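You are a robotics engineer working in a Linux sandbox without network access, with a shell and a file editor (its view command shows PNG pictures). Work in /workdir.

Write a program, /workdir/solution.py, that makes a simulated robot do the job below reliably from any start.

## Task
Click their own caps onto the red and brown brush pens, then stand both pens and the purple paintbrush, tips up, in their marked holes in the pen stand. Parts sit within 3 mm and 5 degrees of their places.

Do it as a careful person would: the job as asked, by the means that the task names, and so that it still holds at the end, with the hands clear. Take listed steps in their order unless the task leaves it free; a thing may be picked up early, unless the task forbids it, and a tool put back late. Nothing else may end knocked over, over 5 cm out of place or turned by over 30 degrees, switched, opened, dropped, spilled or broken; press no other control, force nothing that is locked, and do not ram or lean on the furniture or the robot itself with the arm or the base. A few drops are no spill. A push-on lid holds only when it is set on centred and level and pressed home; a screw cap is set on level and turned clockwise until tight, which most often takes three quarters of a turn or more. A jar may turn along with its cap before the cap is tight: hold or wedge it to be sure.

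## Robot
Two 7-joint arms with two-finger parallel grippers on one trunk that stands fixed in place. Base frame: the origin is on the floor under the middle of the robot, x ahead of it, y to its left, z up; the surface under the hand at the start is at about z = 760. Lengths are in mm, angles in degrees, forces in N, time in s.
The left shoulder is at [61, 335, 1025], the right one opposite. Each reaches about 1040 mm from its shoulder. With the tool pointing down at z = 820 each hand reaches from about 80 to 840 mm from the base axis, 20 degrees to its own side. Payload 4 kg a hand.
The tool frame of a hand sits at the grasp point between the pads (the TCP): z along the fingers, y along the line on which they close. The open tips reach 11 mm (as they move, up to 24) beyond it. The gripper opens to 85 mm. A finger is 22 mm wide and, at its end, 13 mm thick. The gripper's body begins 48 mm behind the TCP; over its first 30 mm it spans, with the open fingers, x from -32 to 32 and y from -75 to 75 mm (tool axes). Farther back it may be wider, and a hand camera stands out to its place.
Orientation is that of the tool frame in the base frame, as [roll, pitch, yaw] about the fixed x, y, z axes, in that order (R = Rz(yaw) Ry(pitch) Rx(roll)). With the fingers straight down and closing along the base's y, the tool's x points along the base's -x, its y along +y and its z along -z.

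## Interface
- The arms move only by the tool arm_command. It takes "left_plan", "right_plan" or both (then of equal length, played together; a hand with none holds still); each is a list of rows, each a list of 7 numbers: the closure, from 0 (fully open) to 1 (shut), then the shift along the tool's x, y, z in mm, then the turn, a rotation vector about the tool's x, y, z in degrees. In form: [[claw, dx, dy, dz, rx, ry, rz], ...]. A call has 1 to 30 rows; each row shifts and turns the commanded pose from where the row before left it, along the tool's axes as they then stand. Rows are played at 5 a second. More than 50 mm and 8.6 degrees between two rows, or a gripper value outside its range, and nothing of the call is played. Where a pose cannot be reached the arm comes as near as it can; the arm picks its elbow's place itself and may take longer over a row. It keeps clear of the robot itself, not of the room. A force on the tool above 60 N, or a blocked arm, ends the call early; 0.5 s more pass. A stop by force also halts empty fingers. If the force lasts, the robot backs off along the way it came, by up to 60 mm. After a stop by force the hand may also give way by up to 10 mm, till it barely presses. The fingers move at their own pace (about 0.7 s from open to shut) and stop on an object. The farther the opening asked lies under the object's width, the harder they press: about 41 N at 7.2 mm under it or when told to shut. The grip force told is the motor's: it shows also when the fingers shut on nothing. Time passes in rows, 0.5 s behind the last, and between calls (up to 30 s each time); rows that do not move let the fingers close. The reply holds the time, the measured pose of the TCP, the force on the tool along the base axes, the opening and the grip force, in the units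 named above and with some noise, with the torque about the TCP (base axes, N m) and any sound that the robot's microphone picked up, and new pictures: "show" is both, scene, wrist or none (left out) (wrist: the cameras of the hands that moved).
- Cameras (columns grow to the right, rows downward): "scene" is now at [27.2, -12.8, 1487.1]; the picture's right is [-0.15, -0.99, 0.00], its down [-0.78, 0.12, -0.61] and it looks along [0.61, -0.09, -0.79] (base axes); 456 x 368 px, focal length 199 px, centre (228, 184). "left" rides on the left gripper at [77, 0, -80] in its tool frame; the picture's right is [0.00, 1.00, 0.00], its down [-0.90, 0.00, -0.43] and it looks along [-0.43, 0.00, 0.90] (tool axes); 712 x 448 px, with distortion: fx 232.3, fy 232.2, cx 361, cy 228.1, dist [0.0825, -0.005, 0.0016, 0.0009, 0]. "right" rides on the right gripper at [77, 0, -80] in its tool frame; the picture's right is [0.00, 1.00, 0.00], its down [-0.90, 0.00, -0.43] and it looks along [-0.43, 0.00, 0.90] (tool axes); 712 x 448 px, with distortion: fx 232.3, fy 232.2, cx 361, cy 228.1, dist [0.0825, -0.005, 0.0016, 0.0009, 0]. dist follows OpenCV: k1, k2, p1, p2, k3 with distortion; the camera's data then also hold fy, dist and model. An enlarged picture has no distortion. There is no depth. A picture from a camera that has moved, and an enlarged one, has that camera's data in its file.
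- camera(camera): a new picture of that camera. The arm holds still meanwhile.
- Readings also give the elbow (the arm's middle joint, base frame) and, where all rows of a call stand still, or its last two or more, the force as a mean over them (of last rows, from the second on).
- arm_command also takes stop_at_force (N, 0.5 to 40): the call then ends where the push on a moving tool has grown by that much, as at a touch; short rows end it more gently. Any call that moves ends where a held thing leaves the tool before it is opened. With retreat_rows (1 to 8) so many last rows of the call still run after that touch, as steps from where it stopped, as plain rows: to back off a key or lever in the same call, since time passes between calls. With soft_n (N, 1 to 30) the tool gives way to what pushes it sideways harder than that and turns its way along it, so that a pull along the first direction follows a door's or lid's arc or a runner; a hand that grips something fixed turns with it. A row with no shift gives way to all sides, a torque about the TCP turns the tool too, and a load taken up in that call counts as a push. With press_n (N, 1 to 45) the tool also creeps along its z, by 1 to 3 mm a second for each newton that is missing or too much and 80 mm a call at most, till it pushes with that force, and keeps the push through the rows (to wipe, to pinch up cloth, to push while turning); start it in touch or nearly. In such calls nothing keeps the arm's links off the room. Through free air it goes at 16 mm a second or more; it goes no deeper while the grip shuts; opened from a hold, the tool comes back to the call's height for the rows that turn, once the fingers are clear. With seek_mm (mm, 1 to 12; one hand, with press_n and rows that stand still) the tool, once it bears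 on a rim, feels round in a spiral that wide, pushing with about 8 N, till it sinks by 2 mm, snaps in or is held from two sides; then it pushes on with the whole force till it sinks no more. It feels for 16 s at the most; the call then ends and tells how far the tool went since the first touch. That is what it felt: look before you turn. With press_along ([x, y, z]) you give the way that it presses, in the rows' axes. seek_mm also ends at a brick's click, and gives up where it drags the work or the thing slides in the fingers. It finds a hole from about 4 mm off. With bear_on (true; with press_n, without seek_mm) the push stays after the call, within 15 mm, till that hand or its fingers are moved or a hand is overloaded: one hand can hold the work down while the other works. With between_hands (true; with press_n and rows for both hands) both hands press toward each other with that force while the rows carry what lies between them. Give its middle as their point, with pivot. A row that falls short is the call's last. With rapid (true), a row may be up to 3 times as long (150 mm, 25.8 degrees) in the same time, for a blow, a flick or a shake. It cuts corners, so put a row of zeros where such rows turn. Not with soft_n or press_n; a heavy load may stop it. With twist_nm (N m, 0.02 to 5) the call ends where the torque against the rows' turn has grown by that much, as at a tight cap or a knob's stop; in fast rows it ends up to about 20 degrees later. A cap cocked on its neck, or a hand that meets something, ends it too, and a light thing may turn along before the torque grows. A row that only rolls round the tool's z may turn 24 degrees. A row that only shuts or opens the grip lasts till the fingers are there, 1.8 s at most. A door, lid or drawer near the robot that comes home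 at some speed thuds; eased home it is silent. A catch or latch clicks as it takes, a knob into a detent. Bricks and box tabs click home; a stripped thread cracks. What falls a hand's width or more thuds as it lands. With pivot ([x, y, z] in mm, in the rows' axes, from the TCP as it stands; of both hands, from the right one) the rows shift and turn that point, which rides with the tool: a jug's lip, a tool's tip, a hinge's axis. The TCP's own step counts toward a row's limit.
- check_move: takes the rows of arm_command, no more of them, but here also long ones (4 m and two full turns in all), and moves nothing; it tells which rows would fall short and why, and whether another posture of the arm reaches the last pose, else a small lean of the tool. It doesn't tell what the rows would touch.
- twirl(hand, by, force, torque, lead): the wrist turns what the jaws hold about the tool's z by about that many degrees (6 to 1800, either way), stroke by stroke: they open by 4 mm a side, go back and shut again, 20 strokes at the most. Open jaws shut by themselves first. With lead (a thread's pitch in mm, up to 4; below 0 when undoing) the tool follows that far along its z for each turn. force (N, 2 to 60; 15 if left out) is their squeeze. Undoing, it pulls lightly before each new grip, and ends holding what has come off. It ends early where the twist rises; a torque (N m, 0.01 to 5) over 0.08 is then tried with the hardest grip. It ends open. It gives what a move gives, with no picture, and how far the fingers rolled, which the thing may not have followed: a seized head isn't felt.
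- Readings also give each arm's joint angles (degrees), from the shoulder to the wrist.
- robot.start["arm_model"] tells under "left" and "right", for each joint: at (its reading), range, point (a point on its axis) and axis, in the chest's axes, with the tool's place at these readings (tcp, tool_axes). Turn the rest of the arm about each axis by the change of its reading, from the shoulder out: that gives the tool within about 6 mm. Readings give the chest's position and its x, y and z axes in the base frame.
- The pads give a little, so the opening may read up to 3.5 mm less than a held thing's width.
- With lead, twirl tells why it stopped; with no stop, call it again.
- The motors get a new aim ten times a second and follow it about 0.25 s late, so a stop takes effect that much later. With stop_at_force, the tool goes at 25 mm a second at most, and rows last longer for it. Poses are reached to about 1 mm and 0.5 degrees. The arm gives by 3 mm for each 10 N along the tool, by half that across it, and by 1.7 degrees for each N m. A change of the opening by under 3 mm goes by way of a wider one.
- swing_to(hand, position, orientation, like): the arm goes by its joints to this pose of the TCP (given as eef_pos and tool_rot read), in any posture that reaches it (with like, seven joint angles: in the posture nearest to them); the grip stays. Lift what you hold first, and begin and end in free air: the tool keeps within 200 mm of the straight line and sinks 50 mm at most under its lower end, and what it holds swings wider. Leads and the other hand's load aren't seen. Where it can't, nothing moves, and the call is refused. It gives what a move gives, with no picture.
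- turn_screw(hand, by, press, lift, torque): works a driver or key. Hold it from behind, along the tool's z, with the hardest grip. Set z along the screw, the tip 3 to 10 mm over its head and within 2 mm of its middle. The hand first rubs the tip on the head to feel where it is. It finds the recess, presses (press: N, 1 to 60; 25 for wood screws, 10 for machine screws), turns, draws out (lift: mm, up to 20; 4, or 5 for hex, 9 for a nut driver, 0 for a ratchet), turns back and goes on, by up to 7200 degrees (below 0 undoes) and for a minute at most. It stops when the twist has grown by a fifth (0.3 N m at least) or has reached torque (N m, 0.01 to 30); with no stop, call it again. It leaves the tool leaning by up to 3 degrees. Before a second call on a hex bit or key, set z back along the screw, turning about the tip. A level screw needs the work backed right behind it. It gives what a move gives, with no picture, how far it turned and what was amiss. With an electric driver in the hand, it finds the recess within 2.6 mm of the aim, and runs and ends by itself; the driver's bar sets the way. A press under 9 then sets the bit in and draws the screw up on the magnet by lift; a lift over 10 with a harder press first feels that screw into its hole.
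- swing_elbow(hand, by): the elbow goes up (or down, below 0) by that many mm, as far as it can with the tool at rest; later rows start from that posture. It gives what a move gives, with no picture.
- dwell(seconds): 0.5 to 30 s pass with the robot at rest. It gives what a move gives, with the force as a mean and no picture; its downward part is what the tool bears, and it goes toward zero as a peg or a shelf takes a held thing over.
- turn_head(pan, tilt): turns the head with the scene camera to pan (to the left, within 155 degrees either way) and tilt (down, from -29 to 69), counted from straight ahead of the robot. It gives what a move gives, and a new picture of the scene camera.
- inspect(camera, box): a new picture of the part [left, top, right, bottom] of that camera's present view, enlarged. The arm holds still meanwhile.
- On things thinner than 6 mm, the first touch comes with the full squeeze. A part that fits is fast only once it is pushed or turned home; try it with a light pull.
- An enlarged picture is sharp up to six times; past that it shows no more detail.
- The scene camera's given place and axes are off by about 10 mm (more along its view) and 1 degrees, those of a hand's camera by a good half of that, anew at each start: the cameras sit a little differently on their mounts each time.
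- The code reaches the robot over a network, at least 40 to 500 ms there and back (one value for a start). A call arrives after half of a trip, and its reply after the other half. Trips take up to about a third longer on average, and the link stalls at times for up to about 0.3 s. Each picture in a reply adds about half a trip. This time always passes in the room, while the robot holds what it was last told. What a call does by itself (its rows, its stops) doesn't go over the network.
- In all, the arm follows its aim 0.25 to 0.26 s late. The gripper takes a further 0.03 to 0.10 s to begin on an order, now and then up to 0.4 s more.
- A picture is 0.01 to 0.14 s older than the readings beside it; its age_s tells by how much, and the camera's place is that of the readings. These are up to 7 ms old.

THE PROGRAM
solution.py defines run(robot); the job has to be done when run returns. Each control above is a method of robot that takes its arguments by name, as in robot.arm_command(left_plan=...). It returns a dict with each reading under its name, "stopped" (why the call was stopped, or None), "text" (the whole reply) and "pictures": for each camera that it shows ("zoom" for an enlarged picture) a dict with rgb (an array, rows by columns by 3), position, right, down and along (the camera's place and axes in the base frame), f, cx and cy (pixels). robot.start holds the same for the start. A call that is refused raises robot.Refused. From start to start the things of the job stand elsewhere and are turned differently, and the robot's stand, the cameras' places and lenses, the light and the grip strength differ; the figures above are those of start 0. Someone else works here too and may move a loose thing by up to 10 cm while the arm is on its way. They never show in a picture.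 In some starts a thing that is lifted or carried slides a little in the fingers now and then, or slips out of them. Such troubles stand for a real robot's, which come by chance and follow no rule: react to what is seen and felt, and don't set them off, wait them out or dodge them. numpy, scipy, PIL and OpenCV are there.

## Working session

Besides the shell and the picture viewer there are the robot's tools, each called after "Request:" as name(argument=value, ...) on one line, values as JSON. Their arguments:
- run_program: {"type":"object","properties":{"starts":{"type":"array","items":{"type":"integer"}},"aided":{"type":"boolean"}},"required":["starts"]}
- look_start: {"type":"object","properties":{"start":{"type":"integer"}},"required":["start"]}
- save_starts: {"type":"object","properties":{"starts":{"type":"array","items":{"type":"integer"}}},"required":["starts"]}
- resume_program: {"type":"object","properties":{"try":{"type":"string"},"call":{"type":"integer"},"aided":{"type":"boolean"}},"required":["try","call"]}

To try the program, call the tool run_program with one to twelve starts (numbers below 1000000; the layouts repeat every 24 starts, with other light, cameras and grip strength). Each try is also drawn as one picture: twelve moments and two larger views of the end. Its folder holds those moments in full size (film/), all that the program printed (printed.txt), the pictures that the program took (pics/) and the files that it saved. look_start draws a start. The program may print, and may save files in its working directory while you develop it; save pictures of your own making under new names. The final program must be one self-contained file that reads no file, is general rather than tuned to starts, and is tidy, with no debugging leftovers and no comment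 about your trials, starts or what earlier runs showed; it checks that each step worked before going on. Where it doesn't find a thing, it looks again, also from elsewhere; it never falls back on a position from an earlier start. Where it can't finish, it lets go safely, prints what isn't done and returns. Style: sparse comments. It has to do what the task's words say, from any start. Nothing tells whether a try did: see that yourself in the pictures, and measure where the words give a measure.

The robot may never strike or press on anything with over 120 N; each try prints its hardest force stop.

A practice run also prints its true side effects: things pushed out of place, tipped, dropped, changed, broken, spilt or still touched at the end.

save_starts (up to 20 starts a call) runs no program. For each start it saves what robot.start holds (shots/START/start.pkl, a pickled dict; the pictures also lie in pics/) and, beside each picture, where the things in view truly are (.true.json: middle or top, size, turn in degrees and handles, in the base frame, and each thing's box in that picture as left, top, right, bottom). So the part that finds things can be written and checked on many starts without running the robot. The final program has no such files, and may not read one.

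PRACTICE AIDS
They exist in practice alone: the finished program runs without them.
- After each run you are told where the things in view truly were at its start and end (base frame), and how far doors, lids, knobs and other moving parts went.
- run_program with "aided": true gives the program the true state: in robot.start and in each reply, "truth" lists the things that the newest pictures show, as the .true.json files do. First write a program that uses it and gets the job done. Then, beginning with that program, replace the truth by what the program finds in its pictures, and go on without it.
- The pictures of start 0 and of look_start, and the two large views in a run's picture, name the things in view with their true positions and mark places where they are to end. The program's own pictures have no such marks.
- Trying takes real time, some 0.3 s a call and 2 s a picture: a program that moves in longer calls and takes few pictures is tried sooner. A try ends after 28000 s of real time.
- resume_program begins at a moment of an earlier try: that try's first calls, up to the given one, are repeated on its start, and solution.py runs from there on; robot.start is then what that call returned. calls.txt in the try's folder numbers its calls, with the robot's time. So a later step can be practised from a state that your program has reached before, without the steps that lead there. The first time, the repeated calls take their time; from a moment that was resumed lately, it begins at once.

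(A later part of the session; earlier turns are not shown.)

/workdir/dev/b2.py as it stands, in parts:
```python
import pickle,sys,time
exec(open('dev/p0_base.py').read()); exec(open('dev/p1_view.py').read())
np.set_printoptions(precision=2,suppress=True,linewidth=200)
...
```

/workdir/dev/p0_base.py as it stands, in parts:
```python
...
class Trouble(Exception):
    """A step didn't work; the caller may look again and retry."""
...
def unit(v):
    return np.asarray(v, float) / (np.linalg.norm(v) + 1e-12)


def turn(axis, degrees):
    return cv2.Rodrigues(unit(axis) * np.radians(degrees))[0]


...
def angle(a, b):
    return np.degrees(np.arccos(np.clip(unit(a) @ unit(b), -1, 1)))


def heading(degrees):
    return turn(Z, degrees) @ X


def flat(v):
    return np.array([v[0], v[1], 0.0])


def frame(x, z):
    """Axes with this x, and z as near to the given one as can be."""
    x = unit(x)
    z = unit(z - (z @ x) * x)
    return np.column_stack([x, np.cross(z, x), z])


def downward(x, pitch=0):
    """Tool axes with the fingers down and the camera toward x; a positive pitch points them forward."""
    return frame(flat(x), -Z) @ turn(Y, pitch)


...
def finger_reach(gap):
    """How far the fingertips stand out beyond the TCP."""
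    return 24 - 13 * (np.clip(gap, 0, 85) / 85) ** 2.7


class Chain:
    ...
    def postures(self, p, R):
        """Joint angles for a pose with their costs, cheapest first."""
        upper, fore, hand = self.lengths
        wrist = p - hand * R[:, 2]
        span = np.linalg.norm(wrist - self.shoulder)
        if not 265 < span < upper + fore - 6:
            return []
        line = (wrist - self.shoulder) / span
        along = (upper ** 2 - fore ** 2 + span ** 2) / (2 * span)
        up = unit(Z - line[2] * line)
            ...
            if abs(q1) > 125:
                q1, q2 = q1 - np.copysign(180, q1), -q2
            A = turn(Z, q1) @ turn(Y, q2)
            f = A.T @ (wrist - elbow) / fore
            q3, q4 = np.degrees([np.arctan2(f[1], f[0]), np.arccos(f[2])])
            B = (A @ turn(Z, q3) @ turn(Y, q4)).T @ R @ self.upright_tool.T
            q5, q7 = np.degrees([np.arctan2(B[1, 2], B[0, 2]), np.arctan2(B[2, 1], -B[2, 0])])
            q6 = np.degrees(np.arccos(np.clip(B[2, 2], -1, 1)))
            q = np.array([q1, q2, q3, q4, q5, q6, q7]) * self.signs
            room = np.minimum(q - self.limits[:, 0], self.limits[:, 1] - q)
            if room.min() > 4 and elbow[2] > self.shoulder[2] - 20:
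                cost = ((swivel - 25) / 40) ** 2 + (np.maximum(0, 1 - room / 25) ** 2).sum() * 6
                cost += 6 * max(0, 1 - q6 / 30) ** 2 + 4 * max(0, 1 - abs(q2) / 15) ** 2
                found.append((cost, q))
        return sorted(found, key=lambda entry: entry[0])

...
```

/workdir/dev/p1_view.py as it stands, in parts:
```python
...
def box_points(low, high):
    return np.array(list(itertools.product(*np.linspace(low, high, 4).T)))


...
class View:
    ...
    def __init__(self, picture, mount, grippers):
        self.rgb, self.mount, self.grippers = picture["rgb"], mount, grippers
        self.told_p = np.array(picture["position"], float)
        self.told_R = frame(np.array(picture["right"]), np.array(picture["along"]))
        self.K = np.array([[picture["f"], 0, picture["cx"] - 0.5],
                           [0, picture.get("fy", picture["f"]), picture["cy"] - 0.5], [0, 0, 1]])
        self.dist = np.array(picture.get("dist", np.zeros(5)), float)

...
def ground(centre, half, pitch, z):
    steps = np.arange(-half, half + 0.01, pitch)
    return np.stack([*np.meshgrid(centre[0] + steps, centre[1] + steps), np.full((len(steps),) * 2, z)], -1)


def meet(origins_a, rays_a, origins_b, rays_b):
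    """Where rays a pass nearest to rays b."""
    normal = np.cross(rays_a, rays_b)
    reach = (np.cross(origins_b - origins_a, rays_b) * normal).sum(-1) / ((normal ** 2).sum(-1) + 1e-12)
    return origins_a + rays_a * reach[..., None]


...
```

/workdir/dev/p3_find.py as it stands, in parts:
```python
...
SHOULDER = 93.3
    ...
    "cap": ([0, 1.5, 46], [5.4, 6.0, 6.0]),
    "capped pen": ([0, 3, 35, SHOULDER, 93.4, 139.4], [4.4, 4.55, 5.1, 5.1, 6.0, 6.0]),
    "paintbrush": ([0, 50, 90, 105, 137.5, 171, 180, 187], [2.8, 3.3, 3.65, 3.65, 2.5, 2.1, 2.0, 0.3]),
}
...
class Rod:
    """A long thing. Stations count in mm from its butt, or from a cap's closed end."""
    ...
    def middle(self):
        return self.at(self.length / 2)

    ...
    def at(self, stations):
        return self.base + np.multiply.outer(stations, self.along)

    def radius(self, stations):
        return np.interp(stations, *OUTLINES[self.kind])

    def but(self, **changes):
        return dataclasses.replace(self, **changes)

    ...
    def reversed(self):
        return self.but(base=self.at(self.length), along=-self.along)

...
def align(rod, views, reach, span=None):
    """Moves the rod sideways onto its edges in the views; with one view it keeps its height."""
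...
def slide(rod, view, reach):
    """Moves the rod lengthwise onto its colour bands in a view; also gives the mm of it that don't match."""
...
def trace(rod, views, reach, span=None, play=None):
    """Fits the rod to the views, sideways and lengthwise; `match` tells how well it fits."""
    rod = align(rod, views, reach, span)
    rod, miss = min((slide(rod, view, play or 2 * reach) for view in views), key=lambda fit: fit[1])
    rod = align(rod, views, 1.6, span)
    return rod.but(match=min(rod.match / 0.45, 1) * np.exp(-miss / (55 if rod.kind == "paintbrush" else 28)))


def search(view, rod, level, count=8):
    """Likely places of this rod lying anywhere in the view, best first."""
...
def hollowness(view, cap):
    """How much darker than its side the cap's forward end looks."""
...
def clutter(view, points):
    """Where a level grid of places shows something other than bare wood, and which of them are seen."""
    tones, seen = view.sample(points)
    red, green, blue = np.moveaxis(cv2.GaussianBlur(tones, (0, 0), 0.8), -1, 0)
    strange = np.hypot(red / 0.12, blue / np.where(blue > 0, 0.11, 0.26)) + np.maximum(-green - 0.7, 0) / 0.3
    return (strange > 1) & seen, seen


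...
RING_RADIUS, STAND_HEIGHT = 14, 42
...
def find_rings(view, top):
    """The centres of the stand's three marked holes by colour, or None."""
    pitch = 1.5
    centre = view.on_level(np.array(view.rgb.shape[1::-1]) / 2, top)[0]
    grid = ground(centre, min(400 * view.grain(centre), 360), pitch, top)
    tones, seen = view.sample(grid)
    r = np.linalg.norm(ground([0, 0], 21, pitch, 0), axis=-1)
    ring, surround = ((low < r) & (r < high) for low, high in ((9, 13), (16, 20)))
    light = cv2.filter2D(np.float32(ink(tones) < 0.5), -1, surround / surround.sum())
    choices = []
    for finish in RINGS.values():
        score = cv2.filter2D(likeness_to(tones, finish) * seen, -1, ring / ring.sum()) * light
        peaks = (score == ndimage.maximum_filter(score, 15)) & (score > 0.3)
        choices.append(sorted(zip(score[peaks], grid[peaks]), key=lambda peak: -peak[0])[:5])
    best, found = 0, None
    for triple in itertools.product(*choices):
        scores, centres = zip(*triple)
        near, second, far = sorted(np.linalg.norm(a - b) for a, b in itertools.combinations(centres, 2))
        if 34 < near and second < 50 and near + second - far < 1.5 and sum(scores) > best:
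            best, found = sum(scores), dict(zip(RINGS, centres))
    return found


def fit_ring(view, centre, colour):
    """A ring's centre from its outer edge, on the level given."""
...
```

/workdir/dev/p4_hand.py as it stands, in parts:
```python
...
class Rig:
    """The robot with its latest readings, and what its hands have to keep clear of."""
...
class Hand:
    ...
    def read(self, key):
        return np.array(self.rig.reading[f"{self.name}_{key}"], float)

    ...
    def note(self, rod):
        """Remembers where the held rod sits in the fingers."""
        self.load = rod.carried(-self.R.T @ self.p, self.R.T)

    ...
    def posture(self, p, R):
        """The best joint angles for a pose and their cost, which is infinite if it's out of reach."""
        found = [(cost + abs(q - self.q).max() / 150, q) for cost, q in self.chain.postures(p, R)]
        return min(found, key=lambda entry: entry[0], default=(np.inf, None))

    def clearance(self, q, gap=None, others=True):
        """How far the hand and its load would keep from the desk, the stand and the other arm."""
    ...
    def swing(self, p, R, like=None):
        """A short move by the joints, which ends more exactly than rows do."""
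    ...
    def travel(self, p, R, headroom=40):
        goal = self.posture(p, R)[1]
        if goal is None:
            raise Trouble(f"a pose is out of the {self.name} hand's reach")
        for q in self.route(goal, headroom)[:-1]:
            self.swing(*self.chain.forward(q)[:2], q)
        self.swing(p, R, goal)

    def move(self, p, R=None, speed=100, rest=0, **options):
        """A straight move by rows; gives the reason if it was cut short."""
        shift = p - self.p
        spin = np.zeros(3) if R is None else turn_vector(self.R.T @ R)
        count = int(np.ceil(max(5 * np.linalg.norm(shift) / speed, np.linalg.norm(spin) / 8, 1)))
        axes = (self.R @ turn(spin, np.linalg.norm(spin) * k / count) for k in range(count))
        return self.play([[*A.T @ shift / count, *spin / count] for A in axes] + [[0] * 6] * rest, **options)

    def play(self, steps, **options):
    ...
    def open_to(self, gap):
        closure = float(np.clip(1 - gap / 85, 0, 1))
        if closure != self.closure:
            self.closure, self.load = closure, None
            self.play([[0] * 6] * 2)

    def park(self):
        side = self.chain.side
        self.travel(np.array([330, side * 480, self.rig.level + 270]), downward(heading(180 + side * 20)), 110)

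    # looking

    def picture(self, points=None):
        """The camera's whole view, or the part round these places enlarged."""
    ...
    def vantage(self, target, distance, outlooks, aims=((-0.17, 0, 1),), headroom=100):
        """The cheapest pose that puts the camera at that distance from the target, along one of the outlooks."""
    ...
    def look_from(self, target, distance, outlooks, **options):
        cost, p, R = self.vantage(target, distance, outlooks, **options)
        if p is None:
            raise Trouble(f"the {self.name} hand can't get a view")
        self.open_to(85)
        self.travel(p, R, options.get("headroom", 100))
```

```bash
cd /workdir && python3 - <<'EOF'
s=open('dev/p0_base.py').read()
a=s.index("            q = np.array([q1, q2, q3, q4, q5, q6, q7]) * self.signs"); b=s.index("        return sorted(found")
s=s[:a]+'''            for wrist_angles in ((q5, q6, q7), (q5 % 360 - 180, -q6, q7 % 360 - 180)):
                q = np.array([q1, q2, q3, q4, *wrist_angles]) * self.signs
                room = np.minimum(q - self.limits[:, 0], self.limits[:, 1] - q)
                if room.min() > 4 and elbow[2] > self.shoulder[2] - 20:
                    cost = ((swivel - 25) / 40) ** 2 + 6 * (np.maximum(0, 1 - room / 25) ** 2).sum()
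                    cost += 6 * max(0, 1 - q6 / 30) ** 2 + 4 * max(0, 1 - abs(q2) / 15) ** 2
                    found.append((cost + (q[4] / 120) ** 4, q))
'''+s[b:]
s=s.replace("        return sorted(found, key=lambda entry: entry[0])","        return found").replace('"""Joint angles for a pose with their costs, cheapest first."""','"""Joint angles that reach a pose, each with a cost for being cramped."""')
open('dev/p0_base.py','w').write(s)
EOF
cat > dev/p5_job.py <<'EOF'


# ---------------------------------------------------------------- the job

JOIN_AXIS = heading(-15)
BENCH, RACK = np.array([410, 40]), np.array([380, 220])
SWEEP = [(600, 50), (420, 50), (600, 330), (600, -230), (760, 120), (420, 330), (420, -230), (260, 60),
         (760, -200), (760, 350), (260, 330), (260, -230), (480, -500), (480, 580)]


@dataclasses.dataclass
class Grip:
    hand: Hand
    rod: Rod
    station: float
    pitch: float = 0
    way: int = 1
    endwise: bool = False
    offset: float = 0
    crowding: float = 0
    cost: float = 0

    @property
    def width(self):
        return self.rod.length if self.endwise else 2 * self.rod.radius(self.station)

    @property
    def opening(self):
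        return self.width + (14 if self.width == 12 else 9.5)

    def pose(self, level):
        """The tool's pose with the open fingertips on the desk."""
        x = self.way * (np.cross(Z, self.rod.along) if self.endwise else self.rod.along)
        R, point = downward(x, self.pitch), self.rod.at(self.station) + self.offset * unit(flat(x))
        z = level - R[2, 2] * finger_reach(self.opening) + 11 * abs(R[2, 0])
        return point + R[:, 2] * (z - point[2]) / R[2, 2], R

    def footprint(self):
        """The places where the fingers come down and shut."""
        y = unit(flat(self.rod.along if self.endwise else np.cross(Z, self.rod.along)))
        inner = self.width / 2 + 1.5 if self.endwise else self.opening / 2 - 1
        a, b = np.meshgrid(np.arange(-13, 13.1), np.arange(inner, self.opening / 2 + 14.6))
        centre = self.rod.at(self.station) + self.offset * self.way * np.cross(Z, y)
        return np.vstack([centre + a[..., None] * np.cross(Z, y) + side * b[..., None] * y for side in (-1, 1)])


class Job:
    def __init__(self, robot):
        self.rig = Rig(robot)
        self.left, self.right = self.rig.hands
        self.last_seen = {}
        self.rings = {}
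        self.capped, self.standing = [], []

    @property
    def level(self):
        return self.rig.level

    def partner(self, hand):
        return self.right if hand is self.left else self.left

    # getting ready

    def calibrate(self, hand):
        self.make_room(hand)
        side, views = hand.chain.side, []
        for yaw, pitch, distance in [(0, 0, 300), (0, 20, 240), (0, -18, 250), (50, 0, 220), (90, 20, 270),
                                     (135, -10, 230), (180, 0, 270)]:
            R = downward(heading(180 + side * yaw), pitch)
            eye = hand.lens["position"] + distance * hand.lens["along"]
            hand.travel(np.array([500, side * 150, self.level]) - R @ eye, R, 100)
            views.append(hand.picture())
        return calibrate(views, hand.mount, self.level)

    def make_room(self, hand):
        if not self.partner(hand).load:
            self.partner(hand).park()

    # finding

    def look_down(self, point, distance, hands, enlarge=0):
        """A picture from above, by the first of these hands that gets there with ease."""
        point = np.array([point[0], point[1], self.level + 5])
        options = []
        for hand in hands:
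            back = unit(flat(hand.chain.shoulder - point))
            outlooks = [unit(Z + lean * back) for lean in (-0.3, 0, 0.3, 0.6)]
            self.make_room(hand)
            options.append((hand.vantage(point, distance, outlooks)[0], hand, outlooks))
            if options[-1][0] < 3:
                break
        _, hand, outlooks = min(options, key=lambda option: option[0])
        self.make_room(hand)
        hand.look_from(point, distance, outlooks)
        return hand.picture(point + enlarge * np.array([heading(a) for a in range(0, 360, 30)]) if enlarge else None)

    def wide_views(self, near, hands):
        for point in near + SWEEP:
            try:
                yield self.look_down(point, 290, hands)
            except Trouble:
                continue

    def find(self, wanted, hands=None, sweep=True):
        """Looks till the rod is seen from close by; gives it and that view."""
        hands = hands or self.rig.hands
        known = self.last_seen.get(str(wanted))
        leads, visited = [known.but(match=1)] if known else [], []
        wide_views = self.wide_views([known.middle] if known else [], hands)
        while True:
            leads = [lead for lead in leads if lead.match > 0.27
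                     and all(np.linalg.norm(lead.middle - place) > 30 for place in visited)]
            if not leads:
                view = next(wide_views, None) if sweep else None
                if view is None:
                    raise Trouble(f"the {wanted} can't be found")
                leads = search(view, wanted, self.level)[:3]
                continue
            visited.append(max(leads, key=lambda lead: lead.match).middle)
            try:
                view = self.look_down(visited[-1], 215, hands, wanted.length / 2 + 50)
            except Trouble:
                continue
            fits = search(view, wanted, self.level)
            if fits and fits[0].match > 0.62:
                self.last_seen[str(wanted)] = fits[0]
                return fits[0], view
            leads += fits[:1]

    def find_stand(self):
        near = [self.rings["brown"]] if self.rings else [(420, -230)]
        for view in self.wide_views(near, [self.right, self.left]):
            rings = find_rings(view, self.level + STAND_HEIGHT)
            if rings:
                return self.note_stand({colour: fit_ring(view, centre, colour) for colour, centre in rings.items()})
        raise Trouble("the pen stand can't be found")

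    def note_stand(self, rings):
        self.rings = rings
        a, b = max(itertools.combinations(rings.values(), 2), key=lambda pair: np.linalg.norm(pair[0] - pair[1]))
        row = unit(b - a)
        balls = [[*((a + b) / 2 + s * row + t * np.cross(Z, row) - 15 * Z), 18]
                 for s in range(-52, 53, 13) for t in (-14, 14)]
        balls += [[*(rings[rod.colour] + h * Z), 9] for rod in self.standing
                  for h in np.linspace(0, rod.length - 40, 12)]
        self.rig.obstacles = np.array(balls)

    def free_spot(self, hand, near, length, margin):
        """The middle of a stretch of bare desk, along the joining axis and as near to that place as can be."""
        view = self.look_down((400, near[1]), 280, [hand, self.partner(hand)])
        pitch = 2
        grid = ground((400, near[1]), 300, pitch, self.level)
        things, seen = clutter(view, grid)
        taken = ndimage.binary_opening(things, np.ones((2, 2))) | ~seen
        for ball in self.rig.obstacles:
            taken |= np.linalg.norm(grid[..., :2] - ball[:2], axis=-1) < 60
        room = ndimage.distance_transform_edt(~taken) * pitch
        room = np.min([ndimage.shift(room, s * JOIN_AXIS[1::-1] / pitch, order=0)
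                       for s in np.linspace(-length / 2, length / 2, 7)], 0)
        cost = np.linalg.norm((grid[..., :2] - near) * [2, 1], axis=-1) + 12 * np.maximum(margin - room, 0)
        cost[room < 28] = np.inf
        if not np.isfinite(cost.min()):
            raise Trouble("no bare place on the desk")
        return grid.reshape(-1, 3)[cost.argmin()]

    def facing(self, cap):
        """The cap with `along` toward its mouth, which shows as a dark end."""
        ends = []
        for end in (cap, cap.reversed()):
            self.right.look_from(end.at(end.length), 170, [unit(end.along + rise * Z) for rise in (1.0, 1.3)],
                                 aims=[(-0.3, side, 1) for side in (-0.6, 0, 0.6)], headroom=40)
            view = self.right.picture(box_points(end.middle - 32, end.middle + 32))
            end = trace(end, [view], 4)
            if end.match < 0.4:
                raise Trouble(f"the {cap} isn't where it was")
            ends.append((hollowness(view, end), end))
        return max(ends, key=lambda entry: entry[0])[1]

    # picking up and putting down

    def choose(self, grips, view):
        """The best of these grips by room for the fingers and ease of reach, or None."""
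        for grip in grips:
            things, seen = clutter(view, grip.footprint())
            grip.crowding = things.sum() + 0.1 * (~seen).sum()
            grip.cost += grip.crowding / 8 + (grip.pitch / 25) ** 2 + abs(grip.offset) / 5
        best = None
        for grip in sorted(grips, key=lambda grip: grip.cost):
            if best and grip.cost > best.cost:
                break
            p, R = grip.pose(self.level)
            cost, q = grip.hand.posture(p, R)
            grip.cost += cost + grip.hand.posture(p + 60 * Z, R)[0]
            if np.isfinite(grip.cost) and grip.hand.clearance(q, grip.opening, others=False)[0] > 3:
                best = min(best or grip, grip, key=lambda grip: grip.cost)
        return best

    def pick(self, grip):
        hand, rod = grip.hand, grip.rod
        self.make_room(hand)
        hand.open_to(85 if hand.clearance(hand.posture(*grip.pose(self.level + 60))[1], 85)[0] > 10 else grip.opening)
        p, R = grip.pose(self.level)
        hand.travel(p + 60 * Z, R)
        view = hand.picture(np.vstack([box_points(end - 14, end + 14) for end in (rod.base, rod.at(rod.length))]))
        grip.rod = rod = trace(rod, [view], 4)
        if rod.match < 0.25:
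            raise Trouble(f"the {rod} isn't where it was")
        self.last_seen[str(rod)] = rod
        hand.open_to(grip.opening)
        p, R = grip.pose(self.level)
        hand.swing(p + 16 * Z, R)
        hand.move(p - 5 * Z, speed=10, stop_at_force=3)
        raised = hand.p[2] - p[2]
        if raised < 13:
            hand.move(hand.p + (0.5 + finger_reach(grip.width) - finger_reach(grip.opening)) * Z, rest=1)
            hand.open_to(0)
            if -3.5 < hand.gap - grip.width < 3.5:
                hand.note(rod.but(base=rod.base + (raised if raised > 4 else 0) * Z))
                if not grip.endwise:
                    hand.load.base[1] = hand.load.along[1] = 0
                hand.move(hand.p + 45 * Z, speed=60)
                return
            hand.open_to(grip.opening)
        hand.move(hand.p + 60 * Z)
        raise Trouble(f"the fingers missed the {rod}")

    def lay(self, hand, spot):
        load = hand.load
        endwise = abs(load.along[1]) > 0.7
        lying = frame(load.along, Z).T
        poses = []
        for way in (1, -1) if load.kind == "cap" else (1,):
            R = frame(way * JOIN_AXIS, -Z) @ lying
            p = spot - R @ load.middle
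            lowest = max(finger_reach(hand.gap) * -R[2, 2] + 11 * abs(R[2, 0]), 6.5 - (R @ load.middle)[2])
            poses.append((np.array([p[0], p[1], self.level + lowest]), R))
        p, R = min(poses, key=lambda pose: hand.posture(*pose)[0])
        self.make_room(hand)
        hand.travel(p + 40 * Z, R)
        hand.swing(p + 14 * Z, R)
        hand.move(p - 8 * Z, speed=10, stop_at_force=3)
        self.last_seen[str(load)] = hand.held
        hand.open_to(hand.gap + (12 if endwise else 30))
        hand.move(hand.p + 60 * Z)

    def set_out(self, rod, view, near):
        """Moves a rod from where it can't be gripped as needed to a bare place."""
        stations = [23] if rod.kind == "cap" else np.arange(6, min(rod.length, 139) - 22, 4)
        grips = [Grip(hand, rod, station, pitch, way, cost=abs(station - rod.length / 2) / 60)
                 for hand in self.rig.hands for station in stations for pitch in (0, -15, 15) for way in (1, -1)]
        if rod.kind == "cap":
            grips += [Grip(hand, rod, 23, pitch, way, True, offset) for hand in self.rig.hands
                      for pitch in (0, -12, 12, -22, 22) for way in (1, -1) for offset in (0, -2.5, 2.5, -5, 5)]
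        grip = self.choose(grips, view)
        if not grip:
            raise Trouble(f"the {rod} is out of reach")
        spot = self.free_spot(grip.hand, near, rod.length, 70 if rod.kind == "cap" else 45)
        self.pick(grip)
        self.lay(grip.hand, spot)

    def ready(self, wanted, grips, near):
        """Finds a rod and sees to it that one of these grips is free; gives that grip."""
        for _ in range(3):
            rod, view = self.find(wanted)
            grip = self.choose(grips(rod), view)
            if grip and grip.crowding < 25 and grip.cost < 8:
                return grip
            self.set_out(rod, view, near)
        raise Trouble(f"the {wanted} can't be gripped")

    # capping

    def cap_pen(self, colour):
        left, right = self.left, self.right
        self.ready(Rod("cap", colour), lambda cap: [Grip(right, end, 13) for end in (cap, cap.reversed())], BENCH)
        grip = self.ready(Rod("pen", colour), lambda pen: [
            Grip(left, pen, station, cost=abs(station - 58) / 10) for station in range(46, 64, 3)], RACK)
        spot = self.free_spot(left, RACK, 140, 45)
        self.make_room(right)
        cap, view = self.find(Rod("cap", colour), [right], sweep=False)
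        cap = self.facing(cap)
        bench = flat(cap.middle) + (self.level + 55) * Z
        self.pick(grip)
        left.travel(*self.joining_pose(left, bench + 230 * np.cross(Z, JOIN_AXIS), SHOULDER))
        self.pick(Grip(right, cap, 13))
        self.join(bench)
        self.capped.append(colour)
        self.lay(left, spot)

    def joining_pose(self, hand, point, station):
        """The hand leans 45 degrees to its own side and has that station of its load at the point."""
        side = hand.chain.side
        R = turn(JOIN_AXIS, -45 * side) @ downward(side * JOIN_AXIS)
        return point - R @ hand.load.at(station), R

    def sight_pair(self):
        """Measures pen and cap in both hands' cameras; gives the two as seen."""
        pen, cap = self.left.held, self.right.held
        points = np.vstack([box_points(p - 13, p + 13) for p in (pen.at(72), cap.at(22))])
        views = [hand.picture(points) for hand in self.rig.hands]
        free = (13 - self.left.load.base[0], 118), (13 - self.right.load.base[0], 45)
        pen, cap = (align(rod, views, 7, span) for rod, span in zip((pen, cap), free))
        pen, cap = (slide(rod, views[0], 12)[0] for rod in (pen, cap))
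        pen, cap = (align(rod, views, 1.6, span) for rod, span in zip((pen, cap), free))
        if min(pen.match, cap.match) < 0.25:
            raise Trouble("pen and cap can't be made out in the fingers")
        return pen, cap

    def join(self, bench):
        left, right = self.left, self.right
        left.travel(*self.joining_pose(left, bench + 120 * np.cross(Z, JOIN_AXIS), SHOULDER))
        right.travel(*self.joining_pose(right, bench + 50 * JOIN_AXIS, 46))
        left.travel(*self.joining_pose(left, bench, SHOULDER))
        for _ in range(5):
            pen, cap = self.sight_pair()
            mouth, goal = cap.at(46), pen.at(pen.length + 4)
            miss = np.linalg.norm(np.cross(goal - mouth, pen.along))
            if miss < 0.6 and angle(cap.along, -pen.along) < 1.2:
                break
            spin = turn(np.cross(cap.along, -pen.along), angle(cap.along, -pen.along))
            right.swing(goal + spin @ (right.p - mouth), spin @ right.R)
        else:
            raise Trouble("pen and cap don't line up")
        self.press(pen, cap)
        right.open_to(45)
        left.load = left.load.but(kind="capped pen")
        right.move(right.p - 25 * right.R[:, 0] - 60 * right.R[:, 2])

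    # standing

    def standing_pose(self, hole):
        """The left hand's pose that holds its load upright with the butt at that place."""
        left = self.left
        options = []
        for degrees in range(-165, 16, 15):
            R = frame(Z, heading(degrees)) @ frame(left.load.along, Z).T
            p = hole - R @ left.load.base
            cost, q = left.posture(p, R)
            if q is not None:
                deep = left.chain.balls(q, 30) - [0, 0, 50, 0]
                things = self.rig.obstacles
                room = (np.linalg.norm(deep[:, None, :3] - things[:, :3], axis=-1) - deep[:, 3:] - things[:, 3]).min()
                options.append((cost + left.posture(p - 50 * Z, R)[0] + max(0, 12 - room), p, R))
        cost, p, R = min(options, key=lambda option: option[0], default=(np.inf, None, None))
        if cost > 16:
            raise Trouble("the hole is out of reach")
        return p, R

    def watch_hole(self, hole, degrees):
        """A picture of the hole from the right hand, from about that side."""
        outlooks = [unit(heading(degrees + d) + rise * Z) for d in (0, -10, 10) for rise in (0.9, 1.2)]
        self.right.look_from(hole + 15 * Z, 230, outlooks, aims=[(-0.3, side, 1) for side in (-0.6, 0, 0.6)])
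        return self.right.picture(box_points(hole + [-24, -24, 0], hole + [24, 24, 80]))

    def stand(self, wanted):
        left = self.left
        self.find_stand()
        grip = self.ready(wanted, lambda rod: [
            Grip(left, rod, station, -20, cost=abs(station - 76) / 15) for station in range(58, 80, 3)], RACK)
        self.pick(grip)
        hole = self.rings[wanted.colour]
        p, R = self.standing_pose(hole + 10 * Z)
        left.travel(p + 25 * Z, R)
        left.swing(p, R)
        ahead = np.degrees(np.arctan2(R[1, 2], R[0, 2]))
        sides = [ahead - 20, ahead + 60]
        for _ in range(5):
            views = [self.watch_hole(hole, side) for side in sides]
            sides.reverse()
            centres = [fit_ring(view, hole, wanted.colour) for view in views]
            hole = meet(views[0].p, centres[0] - views[0].p, views[1].p, centres[1] - views[1].p)
            span = (3, -left.load.base @ left.load.along - 18)
            rod = align(left.held, views, 9, span)
            rod = align(slide(rod, views[0], 14)[0], views, 1.6, span)
            if rod.match < 0.25:
                raise Trouble(f"the {wanted} can't be made out over its hole")
            if np.linalg.norm(flat(rod.base - hole)) < 0.6 and angle(rod.along, Z) < 1.2:
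                break
            spin = turn(np.cross(rod.along, Z), angle(rod.along, Z))
            seen = left.held
            left.note(rod)
            left.swing(hole + 6 * Z + spin @ (left.p - rod.base), spin @ left.R)
        else:
            raise Trouble(f"the {wanted} doesn't line up with its hole")
        self.insert(rod, hole)
        self.standing.append(wanted)
        self.note_stand(self.rings)

    def do(self):
        self.rig.level = np.mean([self.calibrate(hand) for hand in (self.right, self.left)])
        self.find_stand()
        for colour in ("red", "brown"):
            self.cap_pen(colour)
        for wanted in (Rod("paintbrush", "purple"), Rod("capped pen", "brown"), Rod("capped pen", "red")):
            self.stand(wanted)
        for hand in self.rig.hands:
            hand.park()
EOF
python3 - <<'EOF'
s=open('/workdir/dev/p4_hand.py').read()
s=s.replace('''        side = self.chain.side
        self.travel(np.array([330, side * 480, self.rig.level + 270]), downward(heading(180 + side * 20)), 110)''','''        side = self.chain.side
        place = np.array([330, side * 480, self.rig.level + 270])
        if np.linalg.norm(self.p - place) > 10:
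            self.travel(place, downward(heading(180 + side * 20)), 110)''')
open('/workdir/dev/p4_hand.py','w').write(s)
EOF
cat > dev/dbg.py <<'EOF'


# ================================================================ DEV ONLY
import pickle, time, traceback
np.set_printoptions(precision=2, suppress=True, linewidth=220)
LOG = open("log.txt", "w"); VIEWS = []; NCALL = [0]; DEPTH = [0]; RIG = []
def say(*a):
    print(" " * DEPTH[0] + " ".join(str(x) for x in a), file=LOG, flush=True)
def show(v):
    if isinstance(v, Rod):
        if v.base is None: return str(v)
        return f"<{v} mid {v.middle.round(1)} hd {np.degrees(np.arctan2(v.along[1], v.along[0])):.1f} el {np.degrees(np.arcsin(np.clip(v.along[2],-1,1))):.1f} m {v.match:.2f}>"
    if isinstance(v, Grip): return f"<grip {v.hand.name} {v.rod} s{v.station} p{v.pitch} w{v.way} e{int(v.endwise)} o{v.offset} crowd {v.crowding:.0f} cost {v.cost:.1f}>"
    if isinstance(v, Hand): return v.name
    if isinstance(v, View): return f"V{getattr(v,'n','')}"
    if isinstance(v, (list, tuple)): return "[" + " ".join(show(x) for x in v[:3]) + ("…" if len(v) > 3 else "") + "]"
    if isinstance(v, dict): return "{" + " ".join(f"{k}:{show(x)}" for k, x in v.items()) + "}"
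    if callable(v): return "fn"
    if isinstance(v, np.ndarray): return str(v.round(1)) if v.size < 8 else "arr"
    if isinstance(v, (float, np.floating)): return f"{v:.2f}"
    return str(v)
def watch(owner, name, enter=True):
    f = owner[name] if isinstance(owner, dict) else getattr(owner, name)
    def g(*a, **k):
        args = " ".join(show(x) for x in (a if isinstance(owner, dict) else a[1:]))
        if enter: say(f"> {name} {args} @{NCALL[0]} t={RIG[0].reading['t'] if RIG else 0}")
        DEPTH[0] += 1
        try: r = f(*a, **k)
        except Trouble as e:
            say(f"! {name}: {e}"); raise
        finally: DEPTH[0] -= 1
        if r is not None: say(f"< {name} {'' if enter else args[:60]} = {show(r)}")
        return r
    if isinstance(owner, dict): owner[name] = g
    else: setattr(owner, name, g)
_call = Rig.call
def call(self, control, **a):
    if not RIG: RIG.append(self)
    NCALL[0] += 1
    try: r = _call(self, control, **a)
    except self.robot.Refused as e:
        say(f". {NCALL[0]} {control} REFUSED {e}"); NCALL[0] -= 1; raise
    extra = [l[:200] for l in r["text"].split("\n")[1:] if l and not l.startswith(("left_", "right_", "chest", "head", "left joint", "right joint", "t:"))]
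    for h in self.hands:
        if h.name + "_plan" in a or a.get("hand") == h.name:
            e = f" err {np.linalg.norm(h.p - a['position']):.1f} dq {abs(h.q - a['like']).max():.0f}" if control == "swing_to" else ""
            say(f". {NCALL[0]} {control[:5]} {h.name[0]} t={r['t']} p {h.p.round(1)}{e} F {h.read('wrist_force').round(1)} gap {h.gap} q {h.q.round().astype(int)} {r['stopped'] or ''} {extra or ''}")
    if "truth" in r:
        for t in r["truth"]:
            if t["name"].startswith(("red", "brown", "round", "pen st")):
                now = (t["centre"], t["yaw"], t["tilt"])
                if TRUTH.get(t["name"]) != now: say("  T", t["name"], *now)
                TRUTH[t["name"]] = now
    return r
TRUTH = {}
Rig.call = call
_view = Rig.view
def view(self, picture, hand):
    v = _view(self, picture, hand); v.n = NCALL[0]
    VIEWS.append((NCALL[0], hand.name, {k: x for k, x in picture.items() if k != "rgb"}, [(h.p, h.R, h.gap, h.load and dataclasses.asdict(h.load)) for h in self.hands]))
    return v
Rig.view = view
for n in "calibrate find find_stand free_spot facing pick lay set_out ready cap_pen join stand sight_pair standing_pose press insert recover check".split():
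    if hasattr(Job, n): watch(Job, n)
watch(Job, "choose", False)
for n in "search hollowness".split(): watch(globals(), n, False)
def dump(job):
    pickle.dump((VIEWS, {h.name: vars(h.mount) for h in job.rig.hands}, job.level), open("views.pkl", "wb"))
EOF
cat > dev/x7.py <<'EOF'
def press(self, pen, cap):
    L, Rr = self.left, self.right
    a = -pen.along; p0 = Rr.p; todo = (cap.at(46) - pen.at(SHOULDER)) @ pen.along
    say("todo", todo)
    def step(d):
        Rr.play([[d / 2, 0, 0, 0, 0, 0]] * 2 + [[0] * 6] * 3)
        f = Rr.read("mean force"); say("   left", round(todo - (Rr.p - p0) @ a, 2), "force", Rr.R.T @ f, Rr.R.T @ L.read("mean force"), "Lp", L.p)
        return f
    pts = np.vstack([box_points(p - 13, p + 13) for p in (pen.at(72), pen.at(140))])
    for d in [10, 10, 8, 3, 2, 2, 1, 1, 1, 1, 1, 1, 1, 1, 1, 1, 1, 1, 1, 1, 1, 1, 1, 1]:
        f = step(d)
        if d == 3: L.picture(pts)
        if abs(f @ a) > 30: break
    L.picture(pts); Rr.picture(pts)
    for d in [-1.5] * 10:
        f = step(d)
        if f @ a > 4: break
    L.picture(pts)
    step(1.5)
def insert(self, rod, hole):
    L = self.left; p0 = L.p; say("over", rod.base - hole)
    L.move(L.p - 60 * Z, speed=10, stop_at_force=4)
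    say("depth", hole[2] - rod.base[2] + p0[2] - L.p[2], "drift", L.p - p0)
    pts = box_points(hole + [-24, -24, 0], hole + [24, 24, 150])
    self.right.picture(pts)
    L.open_to(28); L.move(L.p - 60 * unit(flat(L.R[:, 2])) + 20 * Z)
    self.right.picture(pts)
Job.press, Job.insert = press, insert
def run(robot):
    job = Job(robot)
    try: job.do()
    except Exception: say(traceback.format_exc()); print(traceback.format_exc()[-600:])
    dump(job)
EOF
cat > build.sh <<'EOF'
#!/bin/bash
cd /workdir; cat dev/p0_base.py dev/p1_view.py dev/p3_find.py dev/p4_hand.py dev/p5_job.py "$@" > solution.py; python3 -m py_compile solution.py && wc -l solution.py
EOF
chmod +x build.sh; ./build.sh dev/dbg.py dev/x7.py
```

```text
1262 solution.py
```

Request:
run_program(starts=[3], aided=true)

```text
start 3: the program ran to its end; ended at 705 s after 403 calls; force stops 0; side effects: brush is still touched; picture: runs/010_start3/film.png
truly, at the start (base frame, mm): red brush pen middle [511.0, 137.0, 765.0], turned -156.0 degrees; brown brush pen middle [512.0, 84.0, 765.0], turned -153.0 degrees; round paintbrush middle [545.0, -67.0, 770.0], turned -69.0 degrees; red pen cap middle [696.0, 64.0, 766.0], turned 17.0 degrees; brown pen cap middle [677.0, 54.0, 767.0], turned 25.0 degrees; stained paper towel middle [613.0, 198.0, 764.0]; black brush pen middle [587.0, 349.0, 766.0], turned -94.0 degrees; blue brush pen middle [581.0, 379.0, 766.0], turned -94.0 degrees; black pen cap middle [637.0, 347.0, 767.0], turned -94.0 degrees; green brush pen middle [587.0, 407.0, 766.0], turned -91.0 degrees; pen stand middle [400.0, -290.0, 781.0], turned -90.0 degrees; blue pen cap middle [631.0, 378.0, 767.0], turned -94.0 degrees; set square middle [763.0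, 207.0, 785.0], turned -87.0 degrees; yellow brush pen middle [581.0, 439.0, 766.0], turned -92.0 degrees; sketchbook middle [599.0, 22.0, 764.0], turned -89.0 degrees; green pen cap middle [637.0, 408.0, 767.0], turned -91.0 degrees
truly, at the end (base frame, mm): red brush pen middle [364.0, 177.0, 766.0], turned -106.0 degrees; brown brush pen middle [379.0, 230.0, 766.0], turned -107.0 degrees; round paintbrush middle [400.0, -330.0, 898.0], turned 102.0 degrees; red pen cap middle [413.0, 164.0, 767.0], turned 76.0 degrees; brown pen cap middle [427.0, 216.0, 767.0], turned -105.0 degrees; pen stand middle [400.0, -290.0, 781.0], turned -90.0 degrees; mixing dish middle [540.0, -415.0, 765.0], turned -86.0 degrees; sketchbook cover middle [603.0, -189.0, 764.0], turned to -0.0 degrees (shut 180.0, open 0.0); rinse jar middle [675.0, -385.0, 807.0], turned -90.0 degrees; sponge middle [550.0, -560.0, 776.0]; small jar middle [700.0, -485.0, 797.0], turned -90.0 degrees; paint box middle [760.0, -235.0, 766.0], turned -90.0 degrees; ochre ink pencil middle [703.0, -77.0, 764.0], turned 3.0 degrees; masking tape middle [560.0, -680.0, 769.0], turned -90.0 degrees; sketchbook middle [599.0, 22.0, 764.0], turned -89.0 degrees; paint box lid middle [825.0, -235.0, 768.0], turned to 180.0 degrees (shut 0.0, open 180.0)
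truly, parts that move: sketchbook cover turns from 180 (shut) to 0 (open) degrees: -0 at the start, -0 to -0 on the way, -0 at the end; supply box lid turns from 0 (shut) to 125 (open) degrees: -0 at the start, -0 to -0 on the way, -0 at the end; paint box lid turns from 0 (shut) to 180 (open) degrees: 180 at the start, 180 to 180 on the way, 180 at the end
Traceback (most recent call last):
  File "solution.py", line 1260, in run
    try: job.do()
         ~~~~~~^^
  File "solution.py", line 1159, in do
    self.stand(wanted)
    ~~~~~~~~~~^^^^^^^^
  File "solution.py", line 1189, in g
    try: r = f(*a, **k)
             ~^^^^^^^^^
  File "solution.py", line 1140, in stand
    raise Trouble(f"the {wanted} can't be made out over its hole")
<run_path>.Trouble: the purple paintbrush can't be made out over its hole
```

```bash
cd /workdir; cat > dev/lg.sh <<'EOF'
#!/bin/bash
# usage: lg.sh rundir  -> condensed log without motion lines
grep -v '^ *\. ' runs/$1/log.txt | cut -c1-${2:-190}
EOF
chmod +x dev/lg.sh; dev/lg.sh 010_start3 | sed -n 1,135p | grep -v '  T '
```

```text
> calibrate right @0 t=0
< calibrate  = 759.25
> calibrate left @17 t=25.5
< calibrate  = 760.00
> find_stand  @37 t=65.7
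> cap_pen red @43 t=85.1
 > ready red cap fn [410  40] @43 t=85.1
  > find red cap @43 t=85.1
   < search V49 red cap 759.62 = [<red cap mid [695.3  64.8 765.6] hd 108.8 el 0.0 m 0.98> <red cap mid [620.7  99.1 765.6] hd 0.7 el 0.0 m 0.21> <red cap mid [815.6  46.3 765.6] hd -87.6 el
   < search V51 red cap 759.62 = [<red cap mid [694.6  65.1 765.6] hd -73.0 el 0.0 m 0.99> <red cap mid [621.9  98.9 765.6] hd 0.4 el 0.0 m 0.19> <red cap mid [815.2  46.1 765.6] hd -90.3 el
  < find  = [<red cap mid [694.6  65.1 765.6] hd -73.0 el 0.0 m 0.99> V51]
  > set_out <red cap mid [694.6  65.1 765.6] hd -73.0 el 0.0 m 0.99> V51 [410  40] @51 t=99.9
   < choose [<grip left red cap s23 p0 w1 e0 o0 crowd 0 cost 0.0> <grip  = <grip left red cap s23 p0 w-1 e1 o-2.5 crowd 0 cost 1.3>
   > free_spot left [410  40] 46 70 @51 t=99.9
   < free_spot  = [410.   40.  759.6]
   > pick <grip left red cap s23 p0 w-1 e1 o-2.5 crowd 0 cost 1.3> @54 t=105.2
   > lay left [410.   40.  759.6] @63 t=118.4
  > find red cap @70 t=131.6
   < search V73 red cap 759.62 = [<red cap mid [412.2  47.6 765.6] hd -14.5 el 0.0 m 0.99> <red cap mid [412.4  47.9 765.6] hd 168.7 el 0.0 m 0.78> <red cap mid [440.6  49.3 765.6] hd 28.2 e
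  < find  = [<red cap mid [412.2  47.6 765.6] hd -14.5 el 0.0 m 0.99> V73]
  < choose [<grip right red cap s13 p0 w1 e0 o0 crowd 0 cost 0.0> <grip = <grip right red cap s13 p0 w1 e0 o0 crowd 0 cost 1.6>
 < ready  = <grip right red cap s13 p0 w1 e0 o0 crowd 0 cost 1.6>
 > ready red pen fn [380 220] @73 t=135.2
  > find red pen @73 t=135.2
   < search V75 red pen 759.62 = [<red pen mid [759.3  26.6 764.7] hd -90.2 el 0.0 m 0.34> <red pen mid [511.5  83.6 764.7] hd -62.8 el 0.0 m 0.33> <red pen mid [207.9 -14.9 764.7] hd -90.1 
   < search V77 red pen 759.62 = [<red pen mid [758.7  39.3 764.7] hd 89.5 el 0.0 m 0.28> <red pen mid [758.2 -33.1 764.7] hd -90.0 el 0.0 m 0.28> <red pen mid [797.5  90.7 764.7] hd 0.1 el 
   < search V79 red pen 759.62 = [<red pen mid [510.7 138.4 764.7] hd -66.1 el 0.0 m 0.83> <red pen mid [510.8 138.3 764.7] hd -66.1 el 0.0 m 0.83> <red pen mid [511.8  84.2 764.7] hd -62.9 
  < find  = [<red pen mid [510.7 138.4 764.7] hd -66.1 el 0.0 m 0.83> V79]
  < choose [<grip left red pen s46 p0 w1 e0 o0 crowd 0 cost 1.2> <grip  = <grip left red pen s46 p0 w1 e0 o0 crowd 52 cost 8.1>
  > set_out <red pen mid [510.7 138.4 764.7] hd -66.1 el 0.0 m 0.83> V79 [380 220] @79 t=146.8
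   < choose [<grip left red pen s6 p0 w1 e0 o0 crowd 0 cost 1.0> <grip l = <grip left red pen s34 p0 w1 e0 o0 crowd 0 cost 0.9>
   > free_spot left [380 220] 131 45 @79 t=146.8
   < free_spot  = [374.  224.  759.6]
   > pick <grip left red pen s34 p0 w1 e0 o0 crowd 0 cost 0.9> @81 t=151.2
   > lay left [374.  224.  759.6] @89 t=164.5
  > find red pen @94 t=174.6
   < search V97 red pen 759.62 = [<red pen mid [374.6 225.4 764.7] hd -15.2 el 0.0 m 0.85> <red pen mid [374.8 225.4 764.7] hd -15.2 el 0.0 m 0.80> <red pen mid [209.7 159.1 764.7] hd 89.4 e
  < find  = [<red pen mid [374.6 225.4 764.7] hd -15.2 el 0.0 m 0.85> V97]
  < choose [<grip left red pen s46 p0 w1 e0 o0 crowd 0 cost 1.2> <grip  = <grip left red pen s58 p0 w1 e0 o0 crowd 0 cost 1.5>
 < ready  = <grip left red pen s58 p0 w1 e0 o0 crowd 0 cost 1.5>
 > free_spot left [380 220] 140 45 @97 t=178.5
 < free_spot  = [368.  176.  759.6]
 > find red cap [right] @101 t=191.6
  < search V106 red cap 759.62 = [<red cap mid [411.7  45.4 765.6] hd 164.3 el 0.0 m 0.99> <red cap mid [433.8  29.  765.6] hd 109.6 el 0.0 m 0.05> <red cap mid [440.9  48.8 765.6] hd -148.0
 < find  = [<red cap mid [411.7  45.4 765.6] hd 164.3 el 0.0 m 0.99> V106]
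 > facing <red cap mid [411.7  45.4 765.6] hd 164.3 el 0.0 m 0.99> @106 t=200.3
  < hollowness V108 <red cap mid [411.9  46.1 765.6] hd 164.3 el 0.0 m 0.76 = 1.14
  < hollowness V111 <red cap mid [409.3  45.8 765.6] hd -15.6 el 0.0 m 0.74 = 0.58
 < facing  = <red cap mid [411.9  46.1 765.6] hd 164.3 el 0.0 m 0.76>
 > pick <grip left red pen s58 p0 w1 e0 o0 crowd 0 cost 1.5> @111 t=206.9
 > pick <grip right red cap s13 p0 w1 e0 o0 crowd 0 cost 0.0> @130 t=247.1
 > join [411.9  46.1 814.6] @141 t=265.3
  > sight_pair  @149 t=278.7
  < sight_pair  = [<red pen mid [385.   53.2 814. ] hd -14.6 el 0.6 m 0.75> <red cap mid [481.5  25.2 815.8] hd 165.3 el -0.3 m 0.63>]
  > sight_pair  @152 t=280.2
  < sight_pair  = [<red pen mid [384.5  53.1 813.8] hd -14.6 el 0.6 m 0.75> <red cap mid [474.4  29.3 814.5] hd 164.8 el -0.5 m 0.62>]
  todo 42.164768283349865
     left 32.68 force [ 0.19 -0.25  0.18] [-0.02 -0.04  0.19] Lp [383.2  68.3 829.2]
     left 23.38 force [0.09 0.31 0.15] [-0.01 -0.05  0.01] Lp [383.1  68.3 829.2]
     left 15.06 force [-0.29  0.05 -0.38] [ 0.04  0.08 -0.13] Lp [383.2  68.3 829.2]
     left 12.74 force [-0.09 -0.37 -0.06] [-0.17 -0.31 -0.07] Lp [383.2  68.3 829.2]
     left 10.37 force [-0.13 -0.66  0.15] [0.44 0.69 0.19] Lp [383.3  68.4 829.4]
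     left 8.6 force [-0.25 -0.49  0.05] [-0.31  0.15  0.15] Lp [383.2  68.3 829.2]
     left 7.46 force [0.18 0.03 0.06] [-0.08 -0.08 -0.02] Lp [383.2  68.3 829.2]
     left 6.76 force [-0.21  0.18  0.24] [ 0.2  -0.09 -0.31] Lp [383.2  68.2 829.2]
     left 4.87 force [-0.19 -0.06  0.24] [ 0.02 -0.42 -0.39] Lp [383.2  68.2 829.2]
     left 3.87 force [-0.26  0.63  0.49] [ 0.25 -0.55 -0.57] Lp [383.1  68.1 829.2]
     left 2.98 force [-0.43  0.01  1.78] [ 0.13 -0.16 -1.74] Lp [383.1  68.1 829.4]
     left 1.82 force [-0.2  -0.12  1.27] [ 0.72 -0.03 -1.22] Lp [383.   68.1 829.3]
     left 1.3 force [-1.72 -0.56  0.21] [ 1.65  0.21 -0.25] Lp [382.7  69.  829.2]
     left 0.86 force [-2.51 -0.47  0.25] [ 2.43  0.72 -0.04] Lp [382.3  68.9 829.1]
     left -0.18 force [-2.88 -0.64  0.74] [ 2.7   0.58 -0.9 ] Lp [382.2  68.8 829.4]
```

```bash
cd /workdir && grep -n "\['" runs/010_start3/log.txt | sed -E 's/ q \[[^]]*\]//' | cut -c1-230 | head -20; grep -c REFUSED runs/010_start3/log.txt; tail -32 runs/010_start3/log.txt | head -20 | cut -c1-200
```

```text
265:  . 170 arm_c r t=305.1 p [440.   26.5 827.2] F [ 1.9 -0.6 -1.1] gap 12.8  ['heard: snap']
554:  . 312 arm_c r t=537.7 p [439.5  19.7 828. ] F [ 3.3 -1.9 -0.3] gap 12.6  ['heard: snap']
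0
 . 388 swing r t=683.0 p [ 489.  -432.   907.2] err 0.8 dq 1 F [0.1 0.5 0. ] gap 85.0 q [-41  35 -33  93  10  63  62]  
 . 390 swing r t=690.2 p [ 315.1 -404.6  933.4] err 0.6 dq 6 F [ 0.2 -0.6 -0.2] gap 85.0 q [-64  20 -53 116  10  63 -46]  
 . 392 swing l t=691.4 p [ 400.2 -312.9  882.1] err 0.6 dq 0 F [ 0.   0.4 -0.3] gap 7.2 q [ 25  60 -35  95  60 -24  -8]  
   T round paintbrush [400.0, -332.0, 900.0] 100.0 0
 . 393 swing r t=693.1 p [ 314.7 -404.6  934.4] err 1.0 dq 6 F [-0.3 -0.3 -0.6] gap 85.0 q [-64  20 -53 116   9  63 -46]  
 . 395 swing r t=695.9 p [ 398.6 -345.2  940.6] err 0.3 dq 2 F [ 0.4  0.5 -0.3] gap 85.0 q [-48  25 -49 108   8  62 -63]  
   T round paintbrush [400.0, -331.0, 900.0] 101.0 1
 . 396 swing r t=697.6 p [ 504.4 -295.7  934.5] err 0.5 dq 3 F [ 0.   0.5 -0.3] gap 85.0 q [-26  32 -34  92   4  63 -73]  
   T round paintbrush [400.0, -331.0, 900.0] 101.0 2
 . 398 swing l t=698.9 p [ 400.1 -311.2  880. ] err 0.6 dq 2 F [-0.2  0.5  0.2] gap 7.2 q [ 25  60 -36  95  60 -23  -8]  
   T round paintbrush [400.0, -330.0, 898.0] 101.0 1
 . 399 swing r t=700.5 p [ 504.1 -296.1  934.8] err 0.7 dq 3 F [1.2 0.5 0. ] gap 85.0 q [-26  32 -34  93   4  63 -73]  
   T round paintbrush [400.0, -330.0, 899.0] 101.0 1
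 . 401 swing r t=703.3 p [ 397.4 -342.9  939.9] err 0.8 dq 4 F [-1.   0.4 -0.3] gap 85.0 q [-44  22 -43 108   4  61 -59]  
   T round paintbrush [400.0, -330.0, 898.0] 101.0 1
 . 402 swing r t=705.0 p [ 315.  -404.9  934.2] err 0.9 dq 5 F [-0.3  0.6  0.3] gap 85.0 q [-65  20 -54 116  10  63 -47]  
   T round paintbrush [400.0, -330.0, 898.0] 102.0 1
 ! stand: the purple paintbrush can't be made out over its hole
Traceback (most recent call last):
  File "solution.py", line 1260, in run
```

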